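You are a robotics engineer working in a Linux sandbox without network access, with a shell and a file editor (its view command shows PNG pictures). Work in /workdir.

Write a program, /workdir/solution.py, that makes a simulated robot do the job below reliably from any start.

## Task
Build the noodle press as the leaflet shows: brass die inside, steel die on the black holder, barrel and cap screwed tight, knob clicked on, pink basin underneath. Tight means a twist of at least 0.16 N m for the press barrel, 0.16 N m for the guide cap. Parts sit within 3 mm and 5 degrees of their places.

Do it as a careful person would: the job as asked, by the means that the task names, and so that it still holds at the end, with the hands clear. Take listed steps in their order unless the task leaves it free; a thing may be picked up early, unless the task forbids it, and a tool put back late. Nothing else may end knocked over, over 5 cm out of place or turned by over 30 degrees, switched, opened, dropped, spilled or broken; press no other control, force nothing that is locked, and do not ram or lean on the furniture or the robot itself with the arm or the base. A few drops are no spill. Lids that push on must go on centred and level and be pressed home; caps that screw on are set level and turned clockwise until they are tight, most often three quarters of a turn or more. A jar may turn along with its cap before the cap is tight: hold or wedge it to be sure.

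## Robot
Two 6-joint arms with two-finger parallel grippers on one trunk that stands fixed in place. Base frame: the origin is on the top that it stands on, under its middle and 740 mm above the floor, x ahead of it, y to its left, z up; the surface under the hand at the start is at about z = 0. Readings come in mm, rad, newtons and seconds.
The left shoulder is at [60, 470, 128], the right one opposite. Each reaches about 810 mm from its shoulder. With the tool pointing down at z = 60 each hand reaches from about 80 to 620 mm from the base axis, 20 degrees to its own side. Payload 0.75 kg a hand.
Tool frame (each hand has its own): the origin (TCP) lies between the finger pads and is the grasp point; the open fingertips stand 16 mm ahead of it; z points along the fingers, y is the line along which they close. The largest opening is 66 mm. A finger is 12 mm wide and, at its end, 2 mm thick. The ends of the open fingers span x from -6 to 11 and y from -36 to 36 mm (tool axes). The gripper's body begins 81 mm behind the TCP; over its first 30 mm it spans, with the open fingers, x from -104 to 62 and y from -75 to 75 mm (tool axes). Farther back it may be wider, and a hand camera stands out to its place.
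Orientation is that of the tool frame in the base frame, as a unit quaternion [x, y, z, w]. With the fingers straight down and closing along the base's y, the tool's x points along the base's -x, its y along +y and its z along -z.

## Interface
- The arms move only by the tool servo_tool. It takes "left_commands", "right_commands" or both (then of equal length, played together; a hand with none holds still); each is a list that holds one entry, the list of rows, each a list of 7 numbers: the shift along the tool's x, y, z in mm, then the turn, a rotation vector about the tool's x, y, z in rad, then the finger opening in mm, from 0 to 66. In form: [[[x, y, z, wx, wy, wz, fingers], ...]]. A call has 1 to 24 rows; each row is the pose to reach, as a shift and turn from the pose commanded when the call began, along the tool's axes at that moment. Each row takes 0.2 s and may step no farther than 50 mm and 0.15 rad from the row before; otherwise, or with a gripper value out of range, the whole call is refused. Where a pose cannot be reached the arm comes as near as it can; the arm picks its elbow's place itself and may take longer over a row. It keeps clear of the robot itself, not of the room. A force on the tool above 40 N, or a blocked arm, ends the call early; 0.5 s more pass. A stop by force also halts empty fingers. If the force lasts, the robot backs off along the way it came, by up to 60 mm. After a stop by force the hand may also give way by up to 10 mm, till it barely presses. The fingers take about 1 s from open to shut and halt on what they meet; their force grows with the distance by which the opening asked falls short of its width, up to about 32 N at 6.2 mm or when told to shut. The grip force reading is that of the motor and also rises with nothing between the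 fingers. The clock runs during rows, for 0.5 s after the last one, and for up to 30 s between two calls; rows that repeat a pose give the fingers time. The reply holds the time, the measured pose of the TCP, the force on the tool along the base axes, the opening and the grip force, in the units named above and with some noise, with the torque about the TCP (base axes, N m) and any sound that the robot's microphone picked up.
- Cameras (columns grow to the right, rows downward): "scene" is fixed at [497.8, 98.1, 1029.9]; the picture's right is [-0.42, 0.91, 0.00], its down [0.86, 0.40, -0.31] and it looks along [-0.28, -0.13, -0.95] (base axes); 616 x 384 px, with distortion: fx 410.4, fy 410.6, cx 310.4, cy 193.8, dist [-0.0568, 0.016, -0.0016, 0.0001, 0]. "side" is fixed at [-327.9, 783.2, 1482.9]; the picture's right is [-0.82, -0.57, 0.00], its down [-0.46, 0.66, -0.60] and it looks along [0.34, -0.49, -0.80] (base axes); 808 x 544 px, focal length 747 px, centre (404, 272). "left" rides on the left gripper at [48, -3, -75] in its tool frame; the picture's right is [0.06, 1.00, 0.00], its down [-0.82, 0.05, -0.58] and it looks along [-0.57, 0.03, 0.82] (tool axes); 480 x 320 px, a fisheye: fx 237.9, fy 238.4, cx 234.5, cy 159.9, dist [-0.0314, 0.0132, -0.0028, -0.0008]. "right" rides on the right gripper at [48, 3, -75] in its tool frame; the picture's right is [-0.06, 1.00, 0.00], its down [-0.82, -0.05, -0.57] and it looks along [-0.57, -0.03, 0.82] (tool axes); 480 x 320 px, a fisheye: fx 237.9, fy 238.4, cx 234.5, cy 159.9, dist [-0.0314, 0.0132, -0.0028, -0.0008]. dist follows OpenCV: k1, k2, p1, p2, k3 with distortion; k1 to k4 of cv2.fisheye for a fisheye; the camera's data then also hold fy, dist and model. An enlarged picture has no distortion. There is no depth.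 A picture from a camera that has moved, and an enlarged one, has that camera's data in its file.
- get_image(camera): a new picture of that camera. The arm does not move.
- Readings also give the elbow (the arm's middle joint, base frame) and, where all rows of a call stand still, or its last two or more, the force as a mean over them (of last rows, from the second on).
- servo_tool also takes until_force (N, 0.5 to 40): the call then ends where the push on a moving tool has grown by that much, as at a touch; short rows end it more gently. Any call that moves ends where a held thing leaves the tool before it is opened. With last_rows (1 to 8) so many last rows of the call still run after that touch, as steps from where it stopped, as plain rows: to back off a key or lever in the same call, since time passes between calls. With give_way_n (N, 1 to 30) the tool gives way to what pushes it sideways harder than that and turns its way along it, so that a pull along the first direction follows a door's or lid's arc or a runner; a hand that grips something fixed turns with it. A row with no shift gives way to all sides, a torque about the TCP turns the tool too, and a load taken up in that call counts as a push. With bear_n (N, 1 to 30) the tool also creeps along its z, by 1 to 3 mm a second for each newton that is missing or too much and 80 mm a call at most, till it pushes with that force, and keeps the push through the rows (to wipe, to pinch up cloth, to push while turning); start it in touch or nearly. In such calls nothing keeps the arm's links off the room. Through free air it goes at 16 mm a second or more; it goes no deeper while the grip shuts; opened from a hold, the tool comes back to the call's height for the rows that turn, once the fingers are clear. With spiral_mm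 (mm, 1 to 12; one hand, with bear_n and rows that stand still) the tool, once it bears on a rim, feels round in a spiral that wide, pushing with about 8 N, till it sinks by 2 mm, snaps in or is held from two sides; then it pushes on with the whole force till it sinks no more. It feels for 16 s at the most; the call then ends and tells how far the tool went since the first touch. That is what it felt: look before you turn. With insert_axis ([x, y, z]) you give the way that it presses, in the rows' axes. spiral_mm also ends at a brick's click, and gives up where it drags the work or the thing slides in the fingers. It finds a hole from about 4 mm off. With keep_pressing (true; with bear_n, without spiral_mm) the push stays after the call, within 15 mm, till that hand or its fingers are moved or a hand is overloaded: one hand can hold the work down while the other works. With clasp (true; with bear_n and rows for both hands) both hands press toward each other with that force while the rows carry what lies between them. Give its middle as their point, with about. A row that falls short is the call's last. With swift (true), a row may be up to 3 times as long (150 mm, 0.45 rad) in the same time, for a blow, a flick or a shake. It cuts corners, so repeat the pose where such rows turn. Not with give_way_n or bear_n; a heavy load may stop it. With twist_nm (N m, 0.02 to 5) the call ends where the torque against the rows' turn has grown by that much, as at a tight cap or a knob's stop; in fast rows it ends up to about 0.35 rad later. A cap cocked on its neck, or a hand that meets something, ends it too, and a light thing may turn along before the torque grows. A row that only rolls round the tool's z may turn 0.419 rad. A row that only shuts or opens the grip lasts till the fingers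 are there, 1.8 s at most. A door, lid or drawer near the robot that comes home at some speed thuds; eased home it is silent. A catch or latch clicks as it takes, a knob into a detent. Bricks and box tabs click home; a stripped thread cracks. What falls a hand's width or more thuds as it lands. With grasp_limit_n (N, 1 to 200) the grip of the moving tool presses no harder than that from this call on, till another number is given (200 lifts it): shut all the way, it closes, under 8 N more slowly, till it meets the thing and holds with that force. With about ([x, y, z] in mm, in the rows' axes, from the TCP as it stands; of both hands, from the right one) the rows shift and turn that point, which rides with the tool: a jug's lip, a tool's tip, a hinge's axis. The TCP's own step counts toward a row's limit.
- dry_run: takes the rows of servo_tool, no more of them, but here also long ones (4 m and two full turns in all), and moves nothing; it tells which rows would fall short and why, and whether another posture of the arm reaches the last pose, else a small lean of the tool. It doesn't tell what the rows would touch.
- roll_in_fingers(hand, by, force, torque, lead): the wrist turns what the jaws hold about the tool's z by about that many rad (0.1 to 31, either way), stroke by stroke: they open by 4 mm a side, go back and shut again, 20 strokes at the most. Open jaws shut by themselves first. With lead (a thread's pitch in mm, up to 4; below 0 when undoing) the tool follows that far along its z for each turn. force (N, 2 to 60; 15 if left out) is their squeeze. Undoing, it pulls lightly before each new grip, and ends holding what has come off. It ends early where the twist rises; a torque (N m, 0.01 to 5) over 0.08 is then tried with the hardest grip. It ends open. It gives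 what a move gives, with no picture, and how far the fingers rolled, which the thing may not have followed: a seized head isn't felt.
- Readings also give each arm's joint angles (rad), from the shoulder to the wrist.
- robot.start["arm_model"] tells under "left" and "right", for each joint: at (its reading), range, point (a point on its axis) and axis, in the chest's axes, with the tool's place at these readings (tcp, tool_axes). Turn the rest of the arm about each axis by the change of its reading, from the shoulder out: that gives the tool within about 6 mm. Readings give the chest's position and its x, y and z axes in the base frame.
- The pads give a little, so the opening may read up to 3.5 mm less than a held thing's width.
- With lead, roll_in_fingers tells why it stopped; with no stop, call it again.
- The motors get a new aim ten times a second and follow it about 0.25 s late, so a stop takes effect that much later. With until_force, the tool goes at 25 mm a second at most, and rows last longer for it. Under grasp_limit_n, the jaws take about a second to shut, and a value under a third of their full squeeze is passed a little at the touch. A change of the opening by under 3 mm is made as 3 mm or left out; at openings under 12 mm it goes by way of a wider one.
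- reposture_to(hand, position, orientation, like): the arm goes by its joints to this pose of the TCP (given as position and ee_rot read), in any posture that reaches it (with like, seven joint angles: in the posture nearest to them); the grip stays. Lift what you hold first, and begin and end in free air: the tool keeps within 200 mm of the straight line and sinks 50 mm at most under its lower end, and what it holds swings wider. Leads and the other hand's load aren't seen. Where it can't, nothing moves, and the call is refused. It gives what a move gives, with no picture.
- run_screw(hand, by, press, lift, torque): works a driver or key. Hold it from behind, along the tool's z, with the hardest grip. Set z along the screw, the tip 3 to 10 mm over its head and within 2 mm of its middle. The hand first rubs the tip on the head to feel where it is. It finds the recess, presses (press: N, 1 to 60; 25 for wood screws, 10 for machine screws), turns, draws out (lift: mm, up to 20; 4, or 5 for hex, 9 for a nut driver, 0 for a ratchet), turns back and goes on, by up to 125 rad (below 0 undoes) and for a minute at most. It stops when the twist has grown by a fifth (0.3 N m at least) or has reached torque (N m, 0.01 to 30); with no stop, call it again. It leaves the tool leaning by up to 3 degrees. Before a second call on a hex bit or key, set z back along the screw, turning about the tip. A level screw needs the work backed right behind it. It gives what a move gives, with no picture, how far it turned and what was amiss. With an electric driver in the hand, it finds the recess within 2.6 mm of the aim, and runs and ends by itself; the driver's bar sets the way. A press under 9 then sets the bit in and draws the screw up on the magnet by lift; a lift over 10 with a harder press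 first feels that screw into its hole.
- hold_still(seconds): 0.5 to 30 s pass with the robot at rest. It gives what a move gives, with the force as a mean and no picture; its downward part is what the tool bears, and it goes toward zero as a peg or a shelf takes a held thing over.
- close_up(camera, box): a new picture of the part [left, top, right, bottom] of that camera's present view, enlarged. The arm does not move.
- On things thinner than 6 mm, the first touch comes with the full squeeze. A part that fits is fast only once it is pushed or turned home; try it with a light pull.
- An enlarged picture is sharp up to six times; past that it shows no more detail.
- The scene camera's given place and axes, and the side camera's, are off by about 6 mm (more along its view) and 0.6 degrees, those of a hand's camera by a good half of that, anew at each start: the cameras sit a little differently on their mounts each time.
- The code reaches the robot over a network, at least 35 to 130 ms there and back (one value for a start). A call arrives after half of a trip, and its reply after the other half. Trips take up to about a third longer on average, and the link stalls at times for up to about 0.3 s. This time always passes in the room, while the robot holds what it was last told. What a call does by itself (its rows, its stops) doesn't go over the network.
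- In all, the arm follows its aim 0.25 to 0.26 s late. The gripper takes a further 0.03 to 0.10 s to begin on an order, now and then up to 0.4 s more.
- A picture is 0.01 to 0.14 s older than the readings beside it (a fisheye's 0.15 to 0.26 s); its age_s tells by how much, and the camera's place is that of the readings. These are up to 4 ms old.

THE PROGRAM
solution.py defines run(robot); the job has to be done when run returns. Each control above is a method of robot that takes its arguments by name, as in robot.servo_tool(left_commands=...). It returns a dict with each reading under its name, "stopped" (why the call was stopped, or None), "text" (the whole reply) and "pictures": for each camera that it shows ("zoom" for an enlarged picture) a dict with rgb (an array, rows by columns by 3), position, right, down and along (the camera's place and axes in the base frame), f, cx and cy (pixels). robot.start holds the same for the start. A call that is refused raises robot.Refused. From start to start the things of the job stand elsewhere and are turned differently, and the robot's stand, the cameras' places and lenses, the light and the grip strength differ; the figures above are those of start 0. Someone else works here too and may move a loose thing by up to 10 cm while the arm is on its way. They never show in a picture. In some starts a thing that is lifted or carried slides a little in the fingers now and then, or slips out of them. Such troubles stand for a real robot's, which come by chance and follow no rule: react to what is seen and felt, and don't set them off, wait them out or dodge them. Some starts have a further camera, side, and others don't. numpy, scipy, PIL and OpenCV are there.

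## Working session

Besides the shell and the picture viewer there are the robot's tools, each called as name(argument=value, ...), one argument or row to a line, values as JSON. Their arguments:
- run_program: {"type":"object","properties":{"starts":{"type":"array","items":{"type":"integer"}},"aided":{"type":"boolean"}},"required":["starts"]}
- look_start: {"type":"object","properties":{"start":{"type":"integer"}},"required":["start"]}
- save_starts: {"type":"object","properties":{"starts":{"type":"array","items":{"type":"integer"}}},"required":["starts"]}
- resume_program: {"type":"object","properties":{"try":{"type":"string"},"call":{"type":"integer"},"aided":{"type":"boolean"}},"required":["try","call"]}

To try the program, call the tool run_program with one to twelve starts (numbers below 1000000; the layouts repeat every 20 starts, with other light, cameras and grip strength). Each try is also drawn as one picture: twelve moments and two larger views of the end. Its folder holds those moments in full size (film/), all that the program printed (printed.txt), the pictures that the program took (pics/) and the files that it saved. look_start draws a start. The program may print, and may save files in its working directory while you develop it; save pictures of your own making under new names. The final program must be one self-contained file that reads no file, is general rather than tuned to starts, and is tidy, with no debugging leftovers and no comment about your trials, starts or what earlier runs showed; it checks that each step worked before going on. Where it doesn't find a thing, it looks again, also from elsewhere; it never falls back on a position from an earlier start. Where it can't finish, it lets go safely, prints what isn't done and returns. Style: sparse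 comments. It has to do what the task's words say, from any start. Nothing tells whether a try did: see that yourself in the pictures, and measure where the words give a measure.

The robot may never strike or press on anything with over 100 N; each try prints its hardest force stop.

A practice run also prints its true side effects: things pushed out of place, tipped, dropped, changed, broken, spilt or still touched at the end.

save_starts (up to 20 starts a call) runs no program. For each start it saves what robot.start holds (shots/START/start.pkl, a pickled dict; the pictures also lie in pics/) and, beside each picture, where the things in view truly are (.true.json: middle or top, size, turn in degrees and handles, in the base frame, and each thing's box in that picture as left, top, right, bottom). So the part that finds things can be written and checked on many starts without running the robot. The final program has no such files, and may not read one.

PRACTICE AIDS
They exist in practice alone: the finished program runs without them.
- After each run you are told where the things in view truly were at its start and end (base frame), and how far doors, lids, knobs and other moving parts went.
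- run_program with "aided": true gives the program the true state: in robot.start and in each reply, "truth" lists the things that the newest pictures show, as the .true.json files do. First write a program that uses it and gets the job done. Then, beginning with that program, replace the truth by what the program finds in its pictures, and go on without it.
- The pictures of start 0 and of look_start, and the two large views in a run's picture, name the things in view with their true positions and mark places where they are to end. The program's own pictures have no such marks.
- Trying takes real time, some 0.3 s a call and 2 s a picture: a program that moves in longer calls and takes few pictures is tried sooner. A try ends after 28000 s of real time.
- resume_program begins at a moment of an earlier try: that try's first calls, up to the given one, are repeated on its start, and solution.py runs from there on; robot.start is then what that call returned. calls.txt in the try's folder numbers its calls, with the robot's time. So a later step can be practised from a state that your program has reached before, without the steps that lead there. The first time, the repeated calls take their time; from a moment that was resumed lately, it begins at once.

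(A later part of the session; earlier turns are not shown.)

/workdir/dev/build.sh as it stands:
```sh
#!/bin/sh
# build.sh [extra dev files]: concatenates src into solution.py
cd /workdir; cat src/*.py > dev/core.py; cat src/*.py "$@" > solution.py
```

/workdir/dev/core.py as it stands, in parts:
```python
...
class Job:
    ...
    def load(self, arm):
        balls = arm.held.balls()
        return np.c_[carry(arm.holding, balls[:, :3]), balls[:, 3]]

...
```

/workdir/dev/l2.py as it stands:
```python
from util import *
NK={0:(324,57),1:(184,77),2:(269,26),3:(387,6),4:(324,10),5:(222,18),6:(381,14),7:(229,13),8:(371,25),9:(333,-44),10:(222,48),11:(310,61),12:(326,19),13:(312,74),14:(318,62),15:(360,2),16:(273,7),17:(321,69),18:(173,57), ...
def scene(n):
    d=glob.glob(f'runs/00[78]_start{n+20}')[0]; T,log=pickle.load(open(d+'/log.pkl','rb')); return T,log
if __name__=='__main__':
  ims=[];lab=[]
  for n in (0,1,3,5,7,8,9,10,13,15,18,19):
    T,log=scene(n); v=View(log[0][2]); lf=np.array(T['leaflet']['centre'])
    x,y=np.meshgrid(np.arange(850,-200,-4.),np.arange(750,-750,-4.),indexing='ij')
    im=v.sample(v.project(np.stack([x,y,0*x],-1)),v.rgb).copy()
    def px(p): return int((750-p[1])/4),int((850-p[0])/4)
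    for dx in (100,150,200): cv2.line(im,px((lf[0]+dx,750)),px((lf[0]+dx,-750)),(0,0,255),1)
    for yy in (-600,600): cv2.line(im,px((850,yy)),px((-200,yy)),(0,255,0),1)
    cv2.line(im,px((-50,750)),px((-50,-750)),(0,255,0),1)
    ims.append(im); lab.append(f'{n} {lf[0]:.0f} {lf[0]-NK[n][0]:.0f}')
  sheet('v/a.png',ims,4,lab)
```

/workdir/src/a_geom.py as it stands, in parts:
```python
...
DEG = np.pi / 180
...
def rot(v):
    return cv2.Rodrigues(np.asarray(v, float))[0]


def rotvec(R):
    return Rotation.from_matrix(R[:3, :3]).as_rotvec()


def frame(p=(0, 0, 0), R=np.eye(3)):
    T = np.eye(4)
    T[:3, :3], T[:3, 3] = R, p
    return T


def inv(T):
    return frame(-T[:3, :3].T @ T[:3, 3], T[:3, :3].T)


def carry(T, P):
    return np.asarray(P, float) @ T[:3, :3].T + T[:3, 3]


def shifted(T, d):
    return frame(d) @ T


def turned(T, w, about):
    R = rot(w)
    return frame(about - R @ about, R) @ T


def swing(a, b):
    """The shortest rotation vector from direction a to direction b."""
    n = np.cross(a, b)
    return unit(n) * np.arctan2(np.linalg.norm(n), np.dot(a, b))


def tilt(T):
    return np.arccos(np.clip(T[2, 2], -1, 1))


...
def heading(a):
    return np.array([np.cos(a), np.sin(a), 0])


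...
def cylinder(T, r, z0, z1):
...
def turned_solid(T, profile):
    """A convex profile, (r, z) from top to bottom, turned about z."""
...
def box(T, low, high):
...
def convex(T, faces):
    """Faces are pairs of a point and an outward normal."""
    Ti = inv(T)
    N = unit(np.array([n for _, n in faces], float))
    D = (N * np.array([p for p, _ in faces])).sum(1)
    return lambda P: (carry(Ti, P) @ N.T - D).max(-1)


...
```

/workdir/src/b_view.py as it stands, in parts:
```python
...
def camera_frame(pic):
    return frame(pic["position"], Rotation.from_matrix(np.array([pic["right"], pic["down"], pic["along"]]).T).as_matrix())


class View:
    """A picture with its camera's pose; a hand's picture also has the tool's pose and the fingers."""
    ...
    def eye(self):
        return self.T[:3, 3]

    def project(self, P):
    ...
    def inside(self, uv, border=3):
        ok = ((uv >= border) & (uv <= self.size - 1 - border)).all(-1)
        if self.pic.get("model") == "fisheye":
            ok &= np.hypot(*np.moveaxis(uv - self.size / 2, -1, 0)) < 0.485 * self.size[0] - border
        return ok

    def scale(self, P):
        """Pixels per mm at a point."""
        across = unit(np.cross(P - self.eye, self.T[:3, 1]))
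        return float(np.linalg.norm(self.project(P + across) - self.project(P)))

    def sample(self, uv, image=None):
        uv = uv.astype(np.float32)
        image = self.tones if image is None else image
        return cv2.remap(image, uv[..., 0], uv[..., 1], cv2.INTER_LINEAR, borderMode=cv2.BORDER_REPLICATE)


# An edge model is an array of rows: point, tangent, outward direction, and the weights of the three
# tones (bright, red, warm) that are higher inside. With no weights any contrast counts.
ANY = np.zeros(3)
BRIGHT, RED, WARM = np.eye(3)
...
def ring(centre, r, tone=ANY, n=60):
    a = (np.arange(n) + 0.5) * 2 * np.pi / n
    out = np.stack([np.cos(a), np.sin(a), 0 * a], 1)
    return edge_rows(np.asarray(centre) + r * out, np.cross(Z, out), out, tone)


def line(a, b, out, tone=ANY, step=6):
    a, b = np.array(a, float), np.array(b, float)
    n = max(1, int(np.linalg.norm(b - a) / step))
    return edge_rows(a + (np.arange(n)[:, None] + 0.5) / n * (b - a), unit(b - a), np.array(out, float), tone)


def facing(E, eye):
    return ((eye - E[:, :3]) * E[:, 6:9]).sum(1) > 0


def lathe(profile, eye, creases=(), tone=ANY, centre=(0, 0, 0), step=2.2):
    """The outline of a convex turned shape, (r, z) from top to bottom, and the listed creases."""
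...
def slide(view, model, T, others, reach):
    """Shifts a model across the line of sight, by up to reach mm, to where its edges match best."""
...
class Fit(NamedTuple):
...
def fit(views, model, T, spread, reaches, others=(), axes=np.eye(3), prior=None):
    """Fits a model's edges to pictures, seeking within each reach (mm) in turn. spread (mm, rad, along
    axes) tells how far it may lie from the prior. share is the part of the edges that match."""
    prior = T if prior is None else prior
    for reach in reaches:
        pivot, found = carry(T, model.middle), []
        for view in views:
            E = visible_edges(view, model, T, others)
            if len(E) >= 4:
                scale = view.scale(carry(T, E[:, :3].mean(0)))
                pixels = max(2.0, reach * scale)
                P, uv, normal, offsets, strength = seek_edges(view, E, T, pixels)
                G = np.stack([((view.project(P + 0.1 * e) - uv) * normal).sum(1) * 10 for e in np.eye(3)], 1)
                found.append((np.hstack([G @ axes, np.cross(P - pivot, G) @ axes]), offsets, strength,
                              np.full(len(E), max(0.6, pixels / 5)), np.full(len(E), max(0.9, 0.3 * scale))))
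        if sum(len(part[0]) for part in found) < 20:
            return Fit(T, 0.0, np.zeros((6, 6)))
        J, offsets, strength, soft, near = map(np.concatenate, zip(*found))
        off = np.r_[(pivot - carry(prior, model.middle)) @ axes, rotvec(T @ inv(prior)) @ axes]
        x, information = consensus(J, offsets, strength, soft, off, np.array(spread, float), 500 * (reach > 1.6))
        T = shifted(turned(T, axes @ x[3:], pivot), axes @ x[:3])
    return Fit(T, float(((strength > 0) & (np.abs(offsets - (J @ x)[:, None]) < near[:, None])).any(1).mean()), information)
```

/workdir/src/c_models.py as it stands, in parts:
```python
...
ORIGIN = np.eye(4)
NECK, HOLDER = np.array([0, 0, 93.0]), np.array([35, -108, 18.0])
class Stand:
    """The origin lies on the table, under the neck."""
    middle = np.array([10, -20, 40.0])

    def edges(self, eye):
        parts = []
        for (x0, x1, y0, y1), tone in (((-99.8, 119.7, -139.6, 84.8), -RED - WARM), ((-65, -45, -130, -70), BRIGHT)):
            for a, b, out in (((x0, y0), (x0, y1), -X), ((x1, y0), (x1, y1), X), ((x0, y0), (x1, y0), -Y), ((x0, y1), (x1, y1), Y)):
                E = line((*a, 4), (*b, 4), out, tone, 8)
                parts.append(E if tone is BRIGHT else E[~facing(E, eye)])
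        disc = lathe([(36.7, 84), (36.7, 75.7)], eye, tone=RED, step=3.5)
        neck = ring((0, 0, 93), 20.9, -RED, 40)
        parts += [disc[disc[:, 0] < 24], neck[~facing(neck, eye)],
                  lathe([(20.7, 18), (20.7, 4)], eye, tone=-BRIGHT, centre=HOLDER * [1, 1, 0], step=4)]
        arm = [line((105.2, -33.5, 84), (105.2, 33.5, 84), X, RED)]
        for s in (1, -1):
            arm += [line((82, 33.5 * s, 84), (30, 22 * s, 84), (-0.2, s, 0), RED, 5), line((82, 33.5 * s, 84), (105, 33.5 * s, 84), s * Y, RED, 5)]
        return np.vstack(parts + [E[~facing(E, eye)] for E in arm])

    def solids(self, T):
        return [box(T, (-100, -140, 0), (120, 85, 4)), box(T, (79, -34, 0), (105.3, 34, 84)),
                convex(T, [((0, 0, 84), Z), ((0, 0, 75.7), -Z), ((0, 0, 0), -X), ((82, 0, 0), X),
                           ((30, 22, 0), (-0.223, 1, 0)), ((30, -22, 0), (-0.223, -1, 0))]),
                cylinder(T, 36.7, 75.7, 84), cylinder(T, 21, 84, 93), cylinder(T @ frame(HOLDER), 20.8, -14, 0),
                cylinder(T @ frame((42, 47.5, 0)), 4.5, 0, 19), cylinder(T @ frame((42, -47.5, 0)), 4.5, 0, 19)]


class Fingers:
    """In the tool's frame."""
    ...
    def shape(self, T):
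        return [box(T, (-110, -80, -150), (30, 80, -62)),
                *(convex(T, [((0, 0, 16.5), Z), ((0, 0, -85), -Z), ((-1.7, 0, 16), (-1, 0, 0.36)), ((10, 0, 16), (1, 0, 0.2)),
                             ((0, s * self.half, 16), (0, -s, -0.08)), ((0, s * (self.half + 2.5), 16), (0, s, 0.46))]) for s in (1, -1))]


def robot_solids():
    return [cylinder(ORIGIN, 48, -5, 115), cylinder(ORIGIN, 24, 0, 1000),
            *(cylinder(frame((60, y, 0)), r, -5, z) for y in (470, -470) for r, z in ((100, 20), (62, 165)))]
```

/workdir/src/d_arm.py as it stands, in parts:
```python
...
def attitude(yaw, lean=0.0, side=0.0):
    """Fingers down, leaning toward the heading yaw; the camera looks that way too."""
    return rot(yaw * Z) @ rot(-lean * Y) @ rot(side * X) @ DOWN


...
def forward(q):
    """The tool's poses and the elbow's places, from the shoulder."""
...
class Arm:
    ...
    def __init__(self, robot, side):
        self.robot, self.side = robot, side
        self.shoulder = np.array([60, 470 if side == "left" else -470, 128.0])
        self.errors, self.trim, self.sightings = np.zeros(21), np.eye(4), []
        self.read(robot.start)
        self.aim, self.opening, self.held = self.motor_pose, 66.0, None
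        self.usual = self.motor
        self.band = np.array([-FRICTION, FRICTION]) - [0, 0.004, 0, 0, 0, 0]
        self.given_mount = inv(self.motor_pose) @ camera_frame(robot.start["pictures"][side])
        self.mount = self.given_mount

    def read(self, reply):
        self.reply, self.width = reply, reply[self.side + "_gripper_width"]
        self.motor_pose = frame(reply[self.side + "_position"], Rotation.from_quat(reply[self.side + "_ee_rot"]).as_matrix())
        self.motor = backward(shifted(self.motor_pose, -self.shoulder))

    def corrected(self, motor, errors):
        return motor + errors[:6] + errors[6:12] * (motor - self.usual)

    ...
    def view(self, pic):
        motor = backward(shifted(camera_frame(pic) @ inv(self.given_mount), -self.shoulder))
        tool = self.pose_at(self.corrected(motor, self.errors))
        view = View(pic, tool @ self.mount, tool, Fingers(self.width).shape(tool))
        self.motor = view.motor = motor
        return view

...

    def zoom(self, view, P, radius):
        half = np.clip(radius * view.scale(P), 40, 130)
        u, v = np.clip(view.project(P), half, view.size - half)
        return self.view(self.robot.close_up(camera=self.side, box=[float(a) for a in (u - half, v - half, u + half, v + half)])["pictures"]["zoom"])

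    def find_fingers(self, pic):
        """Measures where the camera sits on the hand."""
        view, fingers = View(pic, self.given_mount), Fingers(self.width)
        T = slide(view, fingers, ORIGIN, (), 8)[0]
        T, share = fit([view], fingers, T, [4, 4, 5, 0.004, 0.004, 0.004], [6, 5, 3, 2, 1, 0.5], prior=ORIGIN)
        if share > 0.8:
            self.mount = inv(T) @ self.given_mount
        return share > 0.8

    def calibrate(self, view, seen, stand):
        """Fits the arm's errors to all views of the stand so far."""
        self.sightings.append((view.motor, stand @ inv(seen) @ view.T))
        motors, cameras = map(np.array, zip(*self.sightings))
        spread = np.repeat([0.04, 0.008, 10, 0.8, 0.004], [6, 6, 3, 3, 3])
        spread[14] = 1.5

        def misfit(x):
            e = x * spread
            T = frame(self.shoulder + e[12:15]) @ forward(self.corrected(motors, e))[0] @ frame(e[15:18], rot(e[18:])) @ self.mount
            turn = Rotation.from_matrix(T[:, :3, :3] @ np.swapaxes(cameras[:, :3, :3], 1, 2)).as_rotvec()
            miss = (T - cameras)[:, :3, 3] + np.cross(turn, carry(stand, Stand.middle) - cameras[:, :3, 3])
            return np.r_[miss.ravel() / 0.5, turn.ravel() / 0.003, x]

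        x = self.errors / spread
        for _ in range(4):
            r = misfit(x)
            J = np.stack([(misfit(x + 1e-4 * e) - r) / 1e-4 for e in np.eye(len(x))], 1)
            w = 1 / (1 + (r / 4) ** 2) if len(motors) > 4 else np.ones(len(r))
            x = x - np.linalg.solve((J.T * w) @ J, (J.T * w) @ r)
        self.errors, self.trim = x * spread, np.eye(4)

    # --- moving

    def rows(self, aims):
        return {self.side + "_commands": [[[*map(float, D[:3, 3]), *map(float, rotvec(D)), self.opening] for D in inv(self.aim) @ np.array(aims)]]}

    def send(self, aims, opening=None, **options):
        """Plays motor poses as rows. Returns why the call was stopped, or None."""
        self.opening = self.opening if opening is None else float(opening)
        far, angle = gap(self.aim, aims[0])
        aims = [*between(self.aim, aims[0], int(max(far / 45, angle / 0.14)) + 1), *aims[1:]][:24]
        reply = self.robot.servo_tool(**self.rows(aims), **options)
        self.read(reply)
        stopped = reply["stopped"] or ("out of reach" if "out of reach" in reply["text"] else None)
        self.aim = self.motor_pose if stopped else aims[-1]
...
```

```bash
cd /workdir && python3 - <<'E'
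s=open('/workdir/src/c_models.py').read()
s=s.replace('''    """The origin lies on the table, under the neck."""
    middle = np.array([10, -20, 40.0])
''','''    """The origin lies on the table, under the neck. Parts that are screwed tight count as its own."""
    middle = np.array([10, -20, 40.0])

    def __init__(self):
        self.fixed = []
''')
s=s.replace('''        return np.vstack(parts + [E[~facing(E, eye)] for E in arm])
''','''        for part in self.fixed:
            parts.append(part.edges(eye - part.tight * Z)[::2] + np.eye(12)[2] * part.tight)
        return np.vstack(parts + [E[~facing(E, eye)] for E in arm])
''')
s=s.replace('''cylinder(T @ frame((42, -47.5, 0)), 4.5, 0, 19)]
''','''cylinder(T @ frame((42, -47.5, 0)), 4.5, 0, 19),
                *(solid for part in self.fixed for solid in part.solids(T @ frame(part.tight * Z)))]


class Leaflet:
    """The origin lies on the table, under its middle. It faces -x and stands before a wall."""
    middle = np.array([-60, 0, 50.0])

    def edges(self, eye):
        return np.vstack([line((-94, -210, 1), (-94, 210, 1), -X, -WARM, 10),
                          *(line((-94, 210 * s, 2), (-10, 210 * s, 146), s * Y, -WARM, 6) for s in (1, -1))])

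    def solids(self, T):
        return [convex(T, [((-99, 0, 0), (-265, 0, 152)), ((100, 0, 0), (265, 0, 30)), ((0, 0, 270), Z), ((0, 214, 0), Y), ((0, -214, 0), -Y)])]
''')
s=s.replace('''            *(cylinder(frame((60, y, 0)), r, -5, z) for y in (470, -470) for r, z in ((100, 20), (62, 165)))]''','''            *(cylinder(frame((60, y, 0)), r, -5, z) for y in (470, -470) for r, z in ((100, 20), (62, 165))),
            *(box(frame((60, y, 0)), (-185, -45, -5), (0, 45, 75)) for y in (470, -470))]


def table(P):
    return P[..., 2]''')
open('/workdir/src/c_models.py','w').write(s)

s=open('/workdir/src/d_arm.py').read()
a=s.index('    def calibrate('); b=s.index('    # --- moving')
s=s[:a]+'''    def calibrate(self, view, seen, stand):
        """Fits the arm's errors to all views of the stand so far; what is left of the last is trimmed off."""
        doubt = np.linalg.inv(seen.information + np.diag(np.repeat([30, 0.1], 3) ** -2.0))
        weight = np.linalg.cholesky(np.linalg.inv(doubt + np.diag(np.repeat([0.4, 0.002], 3) ** 2))).T
        self.sightings.append((view.motor, inv(seen.pose) @ view.T, weight))
        left = self.refit(stand)
        local = np.diag(np.repeat([2, 0.003], 3) ** 2)
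        x = -local @ np.linalg.solve(local + doubt, left)
        self.trim = shifted(turned(ORIGIN, x[3:], carry(stand, Stand.middle)), x[:3])

    def refit(self, stand):
        motors, cameras, weights = map(np.array, zip(*self.sightings))
        cameras = stand @ cameras
        spread = np.repeat([0.04, 0.008, self.base_doubt, 0.8, 0.004], [6, 6, 3, 3, 3])
        spread[14] = 1.5

        def misses(x):
            e = x * spread
            T = frame(self.shoulder + e[12:15]) @ forward(self.corrected(motors, e))[0] @ frame(e[15:18], rot(e[18:])) @ self.mount
            turn = Rotation.from_matrix(T[:, :3, :3] @ np.swapaxes(cameras[:, :3, :3], 1, 2)).as_rotvec()
            return np.hstack([(T - cameras)[:, :3, 3] + np.cross(turn, carry(stand, Stand.middle) - cameras[:, :3, 3]), turn])

        def misfit(x):
            return np.r_[(weights @ misses(x)[..., None]).ravel(), x]

        x = self.errors / spread
        for step in range(4):
            r = misfit(x)
            J = np.stack([(misfit(x + 1e-4 * e) - r) / 1e-4 for e in np.eye(len(x))], 1)
            w = 1 / (1 + (r / 4) ** 2) if step and len(motors) > 4 else np.ones(len(r))
            x = x - np.linalg.solve((J.T * w) @ J, (J.T * w) @ r)
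        self.errors, self.trim = x * spread, np.eye(4)
        return misses(x)[-1]

'''+s[b:]
s=s.replace("self.errors, self.trim, self.sightings = np.zeros(21), np.eye(4), []","self.errors, self.trim, self.sightings, self.base_doubt = np.zeros(21), np.eye(4), [], 15")
s=s.replace("T, share = fit([view], fingers,","T, share, _ = fit([view], fingers,")
s=s.replace('''        view = View(pic, tool @ self.mount, tool, Fingers(self.width).shape(tool))
''','''        view = View(pic, tool @ self.mount, tool, Fingers(self.width).shape(tool))
        view.camera = self
''')
a=s.index('    def zoom('); b=s.index('    def find_fingers')
s=s[:a]+'''    def zoom(self, view, P, radius):
        half = radius * view.scale(P)
        if half > 170:
            return view
        return self.view(close_up(self.robot, self.side, view, P, np.clip(half, 40, 150) * np.ones(2)))

'''+s[b:]
open('/workdir/src/d_arm.py','w').write(s)

s=open('/workdir/src/b_view.py').read()
s=s.replace('''# An edge model is''','''def close_up(robot, camera, view, P, half):
    middle = np.clip(view.project(P), half, view.size - half)
    return robot.close_up(camera=camera, box=[*map(float, middle - half), *map(float, middle + half)])["pictures"]["zoom"]


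class FixedCamera:
    def __init__(self, robot, name):
        self.robot, self.name, self.correction = robot, name, np.eye(4)

    def view(self, pic):
        view = View(pic, self.correction @ camera_frame(pic))
        view.camera = self
        return view

    def look(self):
        return self.view(self.robot.get_image(camera=self.name)["pictures"][self.name])

    def zoom(self, view, P, radius):
        half = np.clip(radius * view.scale(P), view.size[1] / 12, view.size[1] / 2)
        return self.view(close_up(self.robot, self.name, view, P, half * view.size / view.size[1]))


# Colours as the red and warm tones by which they differ from the table's wood.
COLOURS = {"wood": (0, 0), "brass": (0.04, 0.42), "steel": (-0.17, -0.3), "walnut": (0.14, -0.08), "pink": (0.19, -0.3), "red": (0.62, -0.3)}


def table_grid(x, y, z, step):
    a, b = np.meshgrid(np.arange(*x, step), np.arange(*y, step), indexing="ij")
    return np.stack([a, b, np.full(a.shape, z)], -1).astype(float)


def colour_share(view, P, colour):
    """How much each of the points shows a colour."""
    uv = view.project(table_grid((-60, 560), (-560, 560), 0, 10))
    tones = view.sample(uv)[view.inside(uv)]
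    if len(tones) < 20:
        return np.zeros(P.shape[:-1])
    tones = tones[tones[:, 2] > np.percentile(tones[:, 2], 80) - 0.15]
    uv = view.project(P)
    tones = view.sample(uv) - np.median(tones, axis=0)
    likely = {name: np.exp(-np.hypot((tones[..., 1] - red) / 0.03, (tones[..., 2] - warm) / 0.06)) for name, (red, warm) in COLOURS.items()}
    return likely[colour] / (sum(likely.values()) + 1e-30) * np.clip((tones[..., 0] + 1.3) / 0.4, 0, 1) * view.inside(uv)


def peaks(score, least, apart, most):
    tops = np.argwhere((score == cv2.dilate(score, np.ones((2 * apart + 1,) * 2))) & (score > least))
    found = []
    for top in sorted(tops, key=lambda top: -score[tuple(top)]):
        if all(np.abs(top - other).max() > apart for other in found):
            found.append(tuple(top))
    return found[:most]


def blobs(view, colour, z, inner, outer, most=8, step=3):
    """Places at a height where a patch of a colour lies, wider than the inner and narrower than the outer radius."""
    P = table_grid((-150, 720), (-620, 660), z, step)
    r = np.hypot(*np.mgrid[-40:41, -40:41]) * step
    disc, rim = r <= inner, (r > outer) & (r < outer + 9)
    score = cv2.filter2D(colour_share(view, P, colour).astype(np.float32), -1, disc / disc.sum() - rim / rim.sum())
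    return [P[i] for i in peaks(score, 0.22, int(outer / step * 0.7), most)]


# An edge model is''')
s=s.replace('''    return Fit(T, float(((strength > 0) & (np.abs(offsets - (J @ x)[:, None]) < near[:, None])).any(1).mean()), information)''','''    return Fit(T, float((np.sqrt(strength) * (np.abs(offsets - (J @ x)[:, None]) < near[:, None])).max(1).mean()), information)''')
open('/workdir/src/b_view.py','w').write(s)
E
cat > src/c_parts.py <<'E'


# ---------------------------------------------------------------- parts

class Part:
    """A turned part: z runs along its axis from the middle of its foot.

    pieces: convex profiles with their creases. patch: height, inner and outer radius of its colour.
    tilts: how it may rest on the table. across: its width at the height hold, where the tool's
    point pad takes it. seat: its foot in the stand's frame. gates: heights over the seat where
    it has to pass a tight place."""
    holes, hole, tone, tight = (), 0, ANY, None
    leans, best_lean, lean_cost = range(-55, 56, 5), 10, 1 / 30

    def __init__(self):
        self.profile = np.vstack([profile for profile, _ in self.pieces])
        self.radius, self.height = self.profile.max(0)
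        self.middle = self.height / 2 * Z
        self.opening = min(66, self.across + 24)
        self.pose, self.last, self.mounted = None, None, False

    def outline(self, eye):
        return np.vstack([lathe(profile, eye, creases, self.tone) for profile, creases in self.pieces])

    def marks(self, eye):
        return [ring(p + self.height * Z, self.hole, -BRIGHT, int(6 + 3 * self.hole)) for p in self.holes if eye[2] > self.height]

    def edges(self, eye):
        return np.vstack([self.outline(eye), *self.marks(eye)])

    def solids(self, T):
        return [turned_solid(T, profile) for profile, _ in self.pieces]

    def balls(self):
        """Small balls (x, y, z, radius) along the part's rims."""
        return np.array([[*(r - 2) * heading(a)[:2], np.clip(z, 2, self.height - 2), 2] for profile, _ in self.pieces
                         for r, z in (profile[0], max(profile), profile[-1]) for a in np.arange(12) * np.pi / 6])

    def lowest(self, T):
        return T[2, 3] + (self.profile[:, 1] * T[2, 2] - self.profile[:, 0] * np.sin(tilt(T))).min()

    def resting(self, place, degrees, yaw=0.0):
        """The pose on the table with its middle over a place."""
        T = frame(place, rot(yaw * Z) @ rot(degrees * DEG * Y)) @ frame(-self.middle)
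        return shifted(T, -self.lowest(T) * Z)

    def rested(self, T):
        """The pose without the tilt that the camera's errors give it."""
        return turned(T, swing(T[:3, 2], Z), carry(T, self.hold * Z)) if tilt(T) < 0.06 else T

    def locate(self, view, T, spread, reach, others, axes=np.eye(3), prior=None):
        prior = T if prior is None else prior
        plain = Outline(self) if len(self.holes) > 1 else self
        T = fit([view], plain, slide(view, plain, T, others, reach)[0], spread, [5, 3, 1.7], others, axes, prior).pose
        if len(self.holes) > 1:
            E = np.vstack(self.marks(T[2, 2] * 500 * Z))
            rims = np.array([E[:, :3] + d * E[:, 6:9] for d in (-0.5, 0.5)])
            turns = [frame(R=rot(a * Z)) for a in np.arange(0, 60, 2) * DEG]
            turn = max(turns, key=lambda U: np.diff(view.sample(view.project(carry(T @ U, rims)))[..., 0].mean(1)))
            T = T @ turn
            prior = prior @ frame(R=rot(rotvec(inv(prior) @ T) * Z))
        return fit([view], self, T, spread, [1.7, 1, 0.6], others, axes, prior)

    def grasp(self, lean, height=None):
        """The tool's pose in the part's frame."""
        R = attitude(0, lean * DEG)
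        return frame(((height or self.hold) + 3 * abs(np.sin(lean * DEG))) * Z - R @ self.pad, R)

    def grasps(self):
        """Grasps, each with how much it is to be avoided."""
        return [(self.grasp(lean), self.lean_cost * abs(lean - self.best_lean)) for lean in self.leans]

    def ways_in(self):
        """Places of the foot, from the seat, that lead to it."""
        return [[(self.gates[0] + 15) * Z, 0 * Z]]


class Outline:
    def __init__(self, part):
        self.edges, self.solids, self.middle = part.outline, part.solids, part.middle


def circle_of(n, r, start=0.0):
    return [r * heading(start + 2 * np.pi * i / n) for i in range(n)]


class Die(Part):
    pieces = ([(20.2, 15), (21, 14.2), (21, 4.6)], ()), ([(13.9, 4.6), (13.9, 1.2), (12.5, 0)], ())
    patch, tilts = (12, 15, 27), (0, 180)
    across, hold, pad, gates = 42, 9, np.array([4, 0, 14.0]), (5,)

    def marks(self, eye):
        return super().marks(eye) if eye[2] > 0 else [ring(p, self.hole, -BRIGHT, int(6 + 3 * self.hole)) for p in self.holes]


class BrassDie(Die):
    name, colour, tone = "brass die", "brass", WARM
    holes, hole = [0 * X, *circle_of(6, 5.5), *circle_of(12, 11, 15 * DEG)], 1.07
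    seat = NECK - 5 * Z


class SteelDie(Die):
    name, colour = "steel die", "steel"
    holes, hole = [0 * X, *circle_of(6, 9.1)], 2.6
    seat = HOLDER - 5 * Z


class Barrel(Part):
    name, colour = "barrel", "steel"
    pieces = ([(24.3, 85), (25, 74), (25, 19.1)], (0,)), ([(25, 19.1), (28.3, 17.1), (28.3, 0)], (0, 1, 2))
    patch, tilts = (32, 18, 55), (93, 0, 180)
    across, hold, pad = 50, 50, np.array([2, 0, 4.0])
    leans, best_lean, lean_cost = range(-110, 111, 10), 0, 1 / 150
    seat, gates, tight, turning = 92 * Z, (11,), 85.7, 45

    def marks(self, eye):
        return [ring(85 * Z, 22.1)] if eye[2] > 85 else [ring(0 * Z, 22)] if eye[2] < 0 else []


class Plunger(Part):
    name, colour = "plunger", "steel"
    pieces = (([(3.2, 125), (5, 123.2), (5, 108.6)], ()), ([(5.9, 108.6), (5.9, 14.4)], ()),
              ([(20, 14.4), (20.8, 13.5), (20.8, 0)], ()))
    patch, tilts = (11, 15, 30), (0, 98)
    across, hold, pad = 12, 90, np.array([2, 0, 5.0])
    leans, best_lean, lean_cost = range(-100, 101, 5), 30, 1 / 60
    seat, gates = 103 * Z, (68,)


class Cap(Part):
    name, colour, tone = "cap", "brass", WARM
    pieces = ([(27.4, 21), (28.5, 19.5), (28.5, 0)], ()),
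    holes, hole = [0 * X], 6.8
    patch, tilts = (16, 23, 36), (0, 180, 90)
    across, hold, pad = 57, 10, np.array([3, 0, 10.0])
    best_lean = 20
    seat, gates, tight, turning = 163 * Z, (65, 48, 8), 157, 12


class Knob(Part):
    name, colour = "knob", "walnut"
    pieces = (([(15.5, 36), (20.2, 34.5), (22.1, 32.6), (23, 30.3), (23, 21.8), (21.6, 19.3), (13, 14)], ()),
              ([(13, 14), (13, 0)], ()))
    patch, tilts = (27, 17, 32), (0, 180, 90, 65)
    across, hold, pad = 46, 26, np.array([3, 0, 8.0])
    best_lean = 20
    seat, gates = 212 * Z, (16,)


class Basin(Part):
    name, colour = "basin", "pink"
    pieces = ([(70, 46.5), (63.5, 25.4), (48.5, 0.5)], (0,)),
    patch, tilts = (35, 55, 80), (0,)
    across, hold, pad = 3, 35, np.array([3, 0, 5.0])
    seat = 4 * Z

    def grasps(self):
        """The fingers straddle the wall."""
        turns = [(rot(-17 * DEG * X) @ attitude(yaw, lean * DEG), lean) for yaw in (0, np.pi) for lean in range(-30, 41, 10)]
        return [(frame((0, 65, self.hold) - R @ self.pad, R), abs(lean) / 40) for R, lean in turns]

    def ways_in(self):
        low = np.array([-16, 0, 10])
        return [[low + 110 * heading(a) + 85 * Z, low + 110 * heading(a), low, 0 * Z] for a in (95 * DEG, 135 * DEG, 180 * DEG)]
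E
dev/build.sh; cat > dev/d3.py <<'E'
from l2 import *
import time,collections
PARTS={'fine die':BrassDie,'coarse die':SteelDie,'guide cap':Cap,'wooden knob':Knob,'press plunger':Plunger,'press barrel':Barrel,'noodle basin':Basin}
L=pickle.load(open('dev/layouts.pkl','rb'))
for n in range(20):
    T,log=scene(n); v=View(log[0][2]); row=[]; t=time.time()
    for name,C in PARTS.items():
        B=blobs(v,C.colour,*C.patch,most=30); c=np.array(L[n][name]['centre'])
        d=[np.hypot(*(b-c)[:2]) for b in B]; i=[k for k,x in enumerate(d) if x<40]
        row.append(f"{i[0] if i else '-'}/{len(B)}")
    print(n,row,round(time.time()-t,1))
E
python3 dev/d3.py
```

```text
0 ['0/2', '0/30', '0/2', '0/2', '1/30', '0/30', '0/1'] 0.2
1 ['0/3', '0/30', '0/2', '0/4', '1/30', '1/30', '0/1'] 0.2
2 ['0/2', '0/30', '0/2', '0/7', '1/30', '0/30', '0/1'] 0.2
3 ['0/4', '1/30', '1/2', '0/4', '0/30', '0/30', '0/1'] 0.2
4 ['0/3', '0/30', '0/2', '0/3', '0/30', '0/30', '0/3'] 0.2
5 ['0/3', '0/30', '1/2', '0/2', '1/30', '1/30', '0/1'] 0.2
6 ['0/4', '0/30', '1/2', '0/4', '1/30', '2/30', '0/1'] 0.2
7 ['0/4', '0/30', '0/2', '0/7', '1/30', '0/30', '0/2'] 0.2
8 ['0/3', '0/30', '0/2', '0/3', '1/30', '0/30', '0/2'] 0.2
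9 ['0/4', '1/30', '1/2', '0/4', '1/30', '0/30', '0/2'] 0.2
10 ['0/3', '0/30', '0/2', '0/3', '1/30', '2/30', '0/2'] 0.2
11 ['0/3', '1/30', '0/2', '0/2', '0/30', '2/30', '0/1'] 0.2
12 ['0/3', '0/30', '0/2', '0/2', '1/30', '2/30', '0/3'] 0.2
13 ['0/4', '0/30', '0/2', '0/3', '1/30', '0/30', '0/3'] 0.2
14 ['0/4', '1/30', '0/2', '0/3', '1/30', '0/30', '0/3'] 0.2
15 ['0/3', '0/30', '0/2', '0/6', '1/30', '1/30', '0/1'] 0.2
16 ['0/3', '0/30', '0/2', '0/3', '0/30', '0/30', '0/2'] 0.2
17 ['0/3', '0/30', '0/2', '0/2', '1/30', '0/30', '0/3'] 0.2
18 ['0/4', '2/30', '0/2', '0/3', '0/30', '0/30', '0/1'] 0.2
19 ['0/2', '0/30', '0/2', '0/2', '1/30', '0/30', '0/1'] 0.2
```

```bash
cd /workdir && wc -l src/*.py dev/*.py && cat src/a_geom.py
```

```text
   129 src/a_geom.py
   295 src/b_view.py
    80 src/c_models.py
   164 src/c_parts.py
   319 src/d_arm.py
   202 src/e_job.py
    22 dev/c1.py
    15 dev/calls.py
  1189 dev/core.py
    19 dev/d1.py
    23 dev/d2.py
    11 dev/d3.py
    24 dev/e1.py
    30 dev/e2.py
    20 dev/e3.py
    33 dev/e4.py
    17 dev/e5.py
    55 dev/e6.py
    16 dev/e7.py
    57 dev/e8.py
    20 dev/f1.py
    45 dev/f2.py
    14 dev/g1.py
    13 dev/g2.py
    16 dev/g3.py
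    17 dev/g4.py
    20 dev/h1.py
    45 dev/h2.py
     9 dev/kin.py
     7 dev/l1.py
    16 dev/l2.py
    48 dev/lib0.py
     6 dev/m0.py
    10 dev/m1.py
    13 dev/m2.py
    37 dev/m3.py
    38 dev/m4.py
    14 dev/m5.py
    12 dev/mont.py
     4 dev/ov.py
     5 dev/prof.py
    21 dev/rec.py
    90 dev/stand.py
    66 dev/stub.py
     9 dev/t1.py
    10 dev/t2.py
     6 dev/t3.py
    13 dev/t4.py
    48 dev/util.py
    33 dev/vis0.py
    12 dev/x1.py
    27 dev/x2.py
    26 dev/x3.py
  3490 total
"""Builds the rice noodle press: basin, two dies, barrel, plunger, cap and knob. Units: mm, rad, N."""
from typing import NamedTuple

import cv2
import numpy as np
from scipy.ndimage import gaussian_filter1d
from scipy.spatial.transform import Rotation

X, Y, Z = np.eye(3)
DEG = np.pi / 180


class Trouble(Exception):
    """A step did not go as planned."""


# ---------------------------------------------------------------- geometry

def unit(v):
    return v / (np.linalg.norm(v, axis=-1, keepdims=True) + 1e-12)


def rot(v):
    return cv2.Rodrigues(np.asarray(v, float))[0]


def rotvec(R):
    return Rotation.from_matrix(R[:3, :3]).as_rotvec()


def frame(p=(0, 0, 0), R=np.eye(3)):
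    T = np.eye(4)
    T[:3, :3], T[:3, 3] = R, p
    return T


def inv(T):
    return frame(-T[:3, :3].T @ T[:3, 3], T[:3, :3].T)


def carry(T, P):
    return np.asarray(P, float) @ T[:3, :3].T + T[:3, 3]


def shifted(T, d):
    return frame(d) @ T


def turned(T, w, about):
    R = rot(w)
    return frame(about - R @ about, R) @ T


def swing(a, b):
    """The shortest rotation vector from direction a to direction b."""
    n = np.cross(a, b)
    return unit(n) * np.arctan2(np.linalg.norm(n), np.dot(a, b))


def tilt(T):
    return np.arccos(np.clip(T[2, 2], -1, 1))


def wrap(a):
    return (a + np.pi) % (2 * np.pi) - np.pi


def heading(a):
    return np.array([np.cos(a), np.sin(a), 0])


# Solids are functions that give the signed distance of points.

def cylinder(T, r, z0, z1):
    Ti = inv(T)

    def distance(P):
        Q = carry(Ti, P)
        a = np.hypot(Q[..., 0], Q[..., 1]) - r
        b = np.maximum(z0 - Q[..., 2], Q[..., 2] - z1)
        return np.hypot(np.maximum(a, 0), np.maximum(b, 0)) + np.minimum(np.maximum(a, b), 0)
    return distance


def turned_solid(T, profile):
    """A convex profile, (r, z) from top to bottom, turned about z."""
    Ti, profile = inv(T), np.array(profile, float)
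    normals = unit(np.diff(profile, axis=0)[:, ::-1] * [-1, 1])
    offsets = (normals * profile[:-1]).sum(1)

    def distance(P):
        Q = carry(Ti, P)
        a = (np.stack([np.hypot(Q[..., 0], Q[..., 1]), Q[..., 2]], -1) @ normals.T - offsets).max(-1)
        return np.maximum(a, np.maximum(profile[-1, 1] - Q[..., 2], Q[..., 2] - profile[0, 1]))
    return distance


def box(T, low, high):
    Ti, low, high = inv(T), np.array(low), np.array(high)

    def distance(P):
        Q = carry(Ti, P)
        d = np.maximum(low - Q, Q - high)
        return np.linalg.norm(np.maximum(d, 0), axis=-1) + np.minimum(d.max(-1), 0)
    return distance


def convex(T, faces):
    """Faces are pairs of a point and an outward normal."""
    Ti = inv(T)
    N = unit(np.array([n for _, n in faces], float))
    D = (N * np.array([p for p, _ in faces])).sum(1)
    return lambda P: (carry(Ti, P) @ N.T - D).max(-1)


def distance(solids, P):
    d = np.full(np.shape(P)[:-1], 1e3)
    for solid in solids:
        d = np.minimum(d, solid(P))
    return d


def hidden(solids, P, eye, margin):
    way = eye - P
    length = np.linalg.norm(way, axis=1, keepdims=True)
    steps = np.minimum(1.5 + 400 * np.linspace(0, 1, 70) ** 1.6, length - 15)
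    return distance(solids, P[:, None] + unit(way)[:, None] * steps[..., None]).min(1) < margin
```

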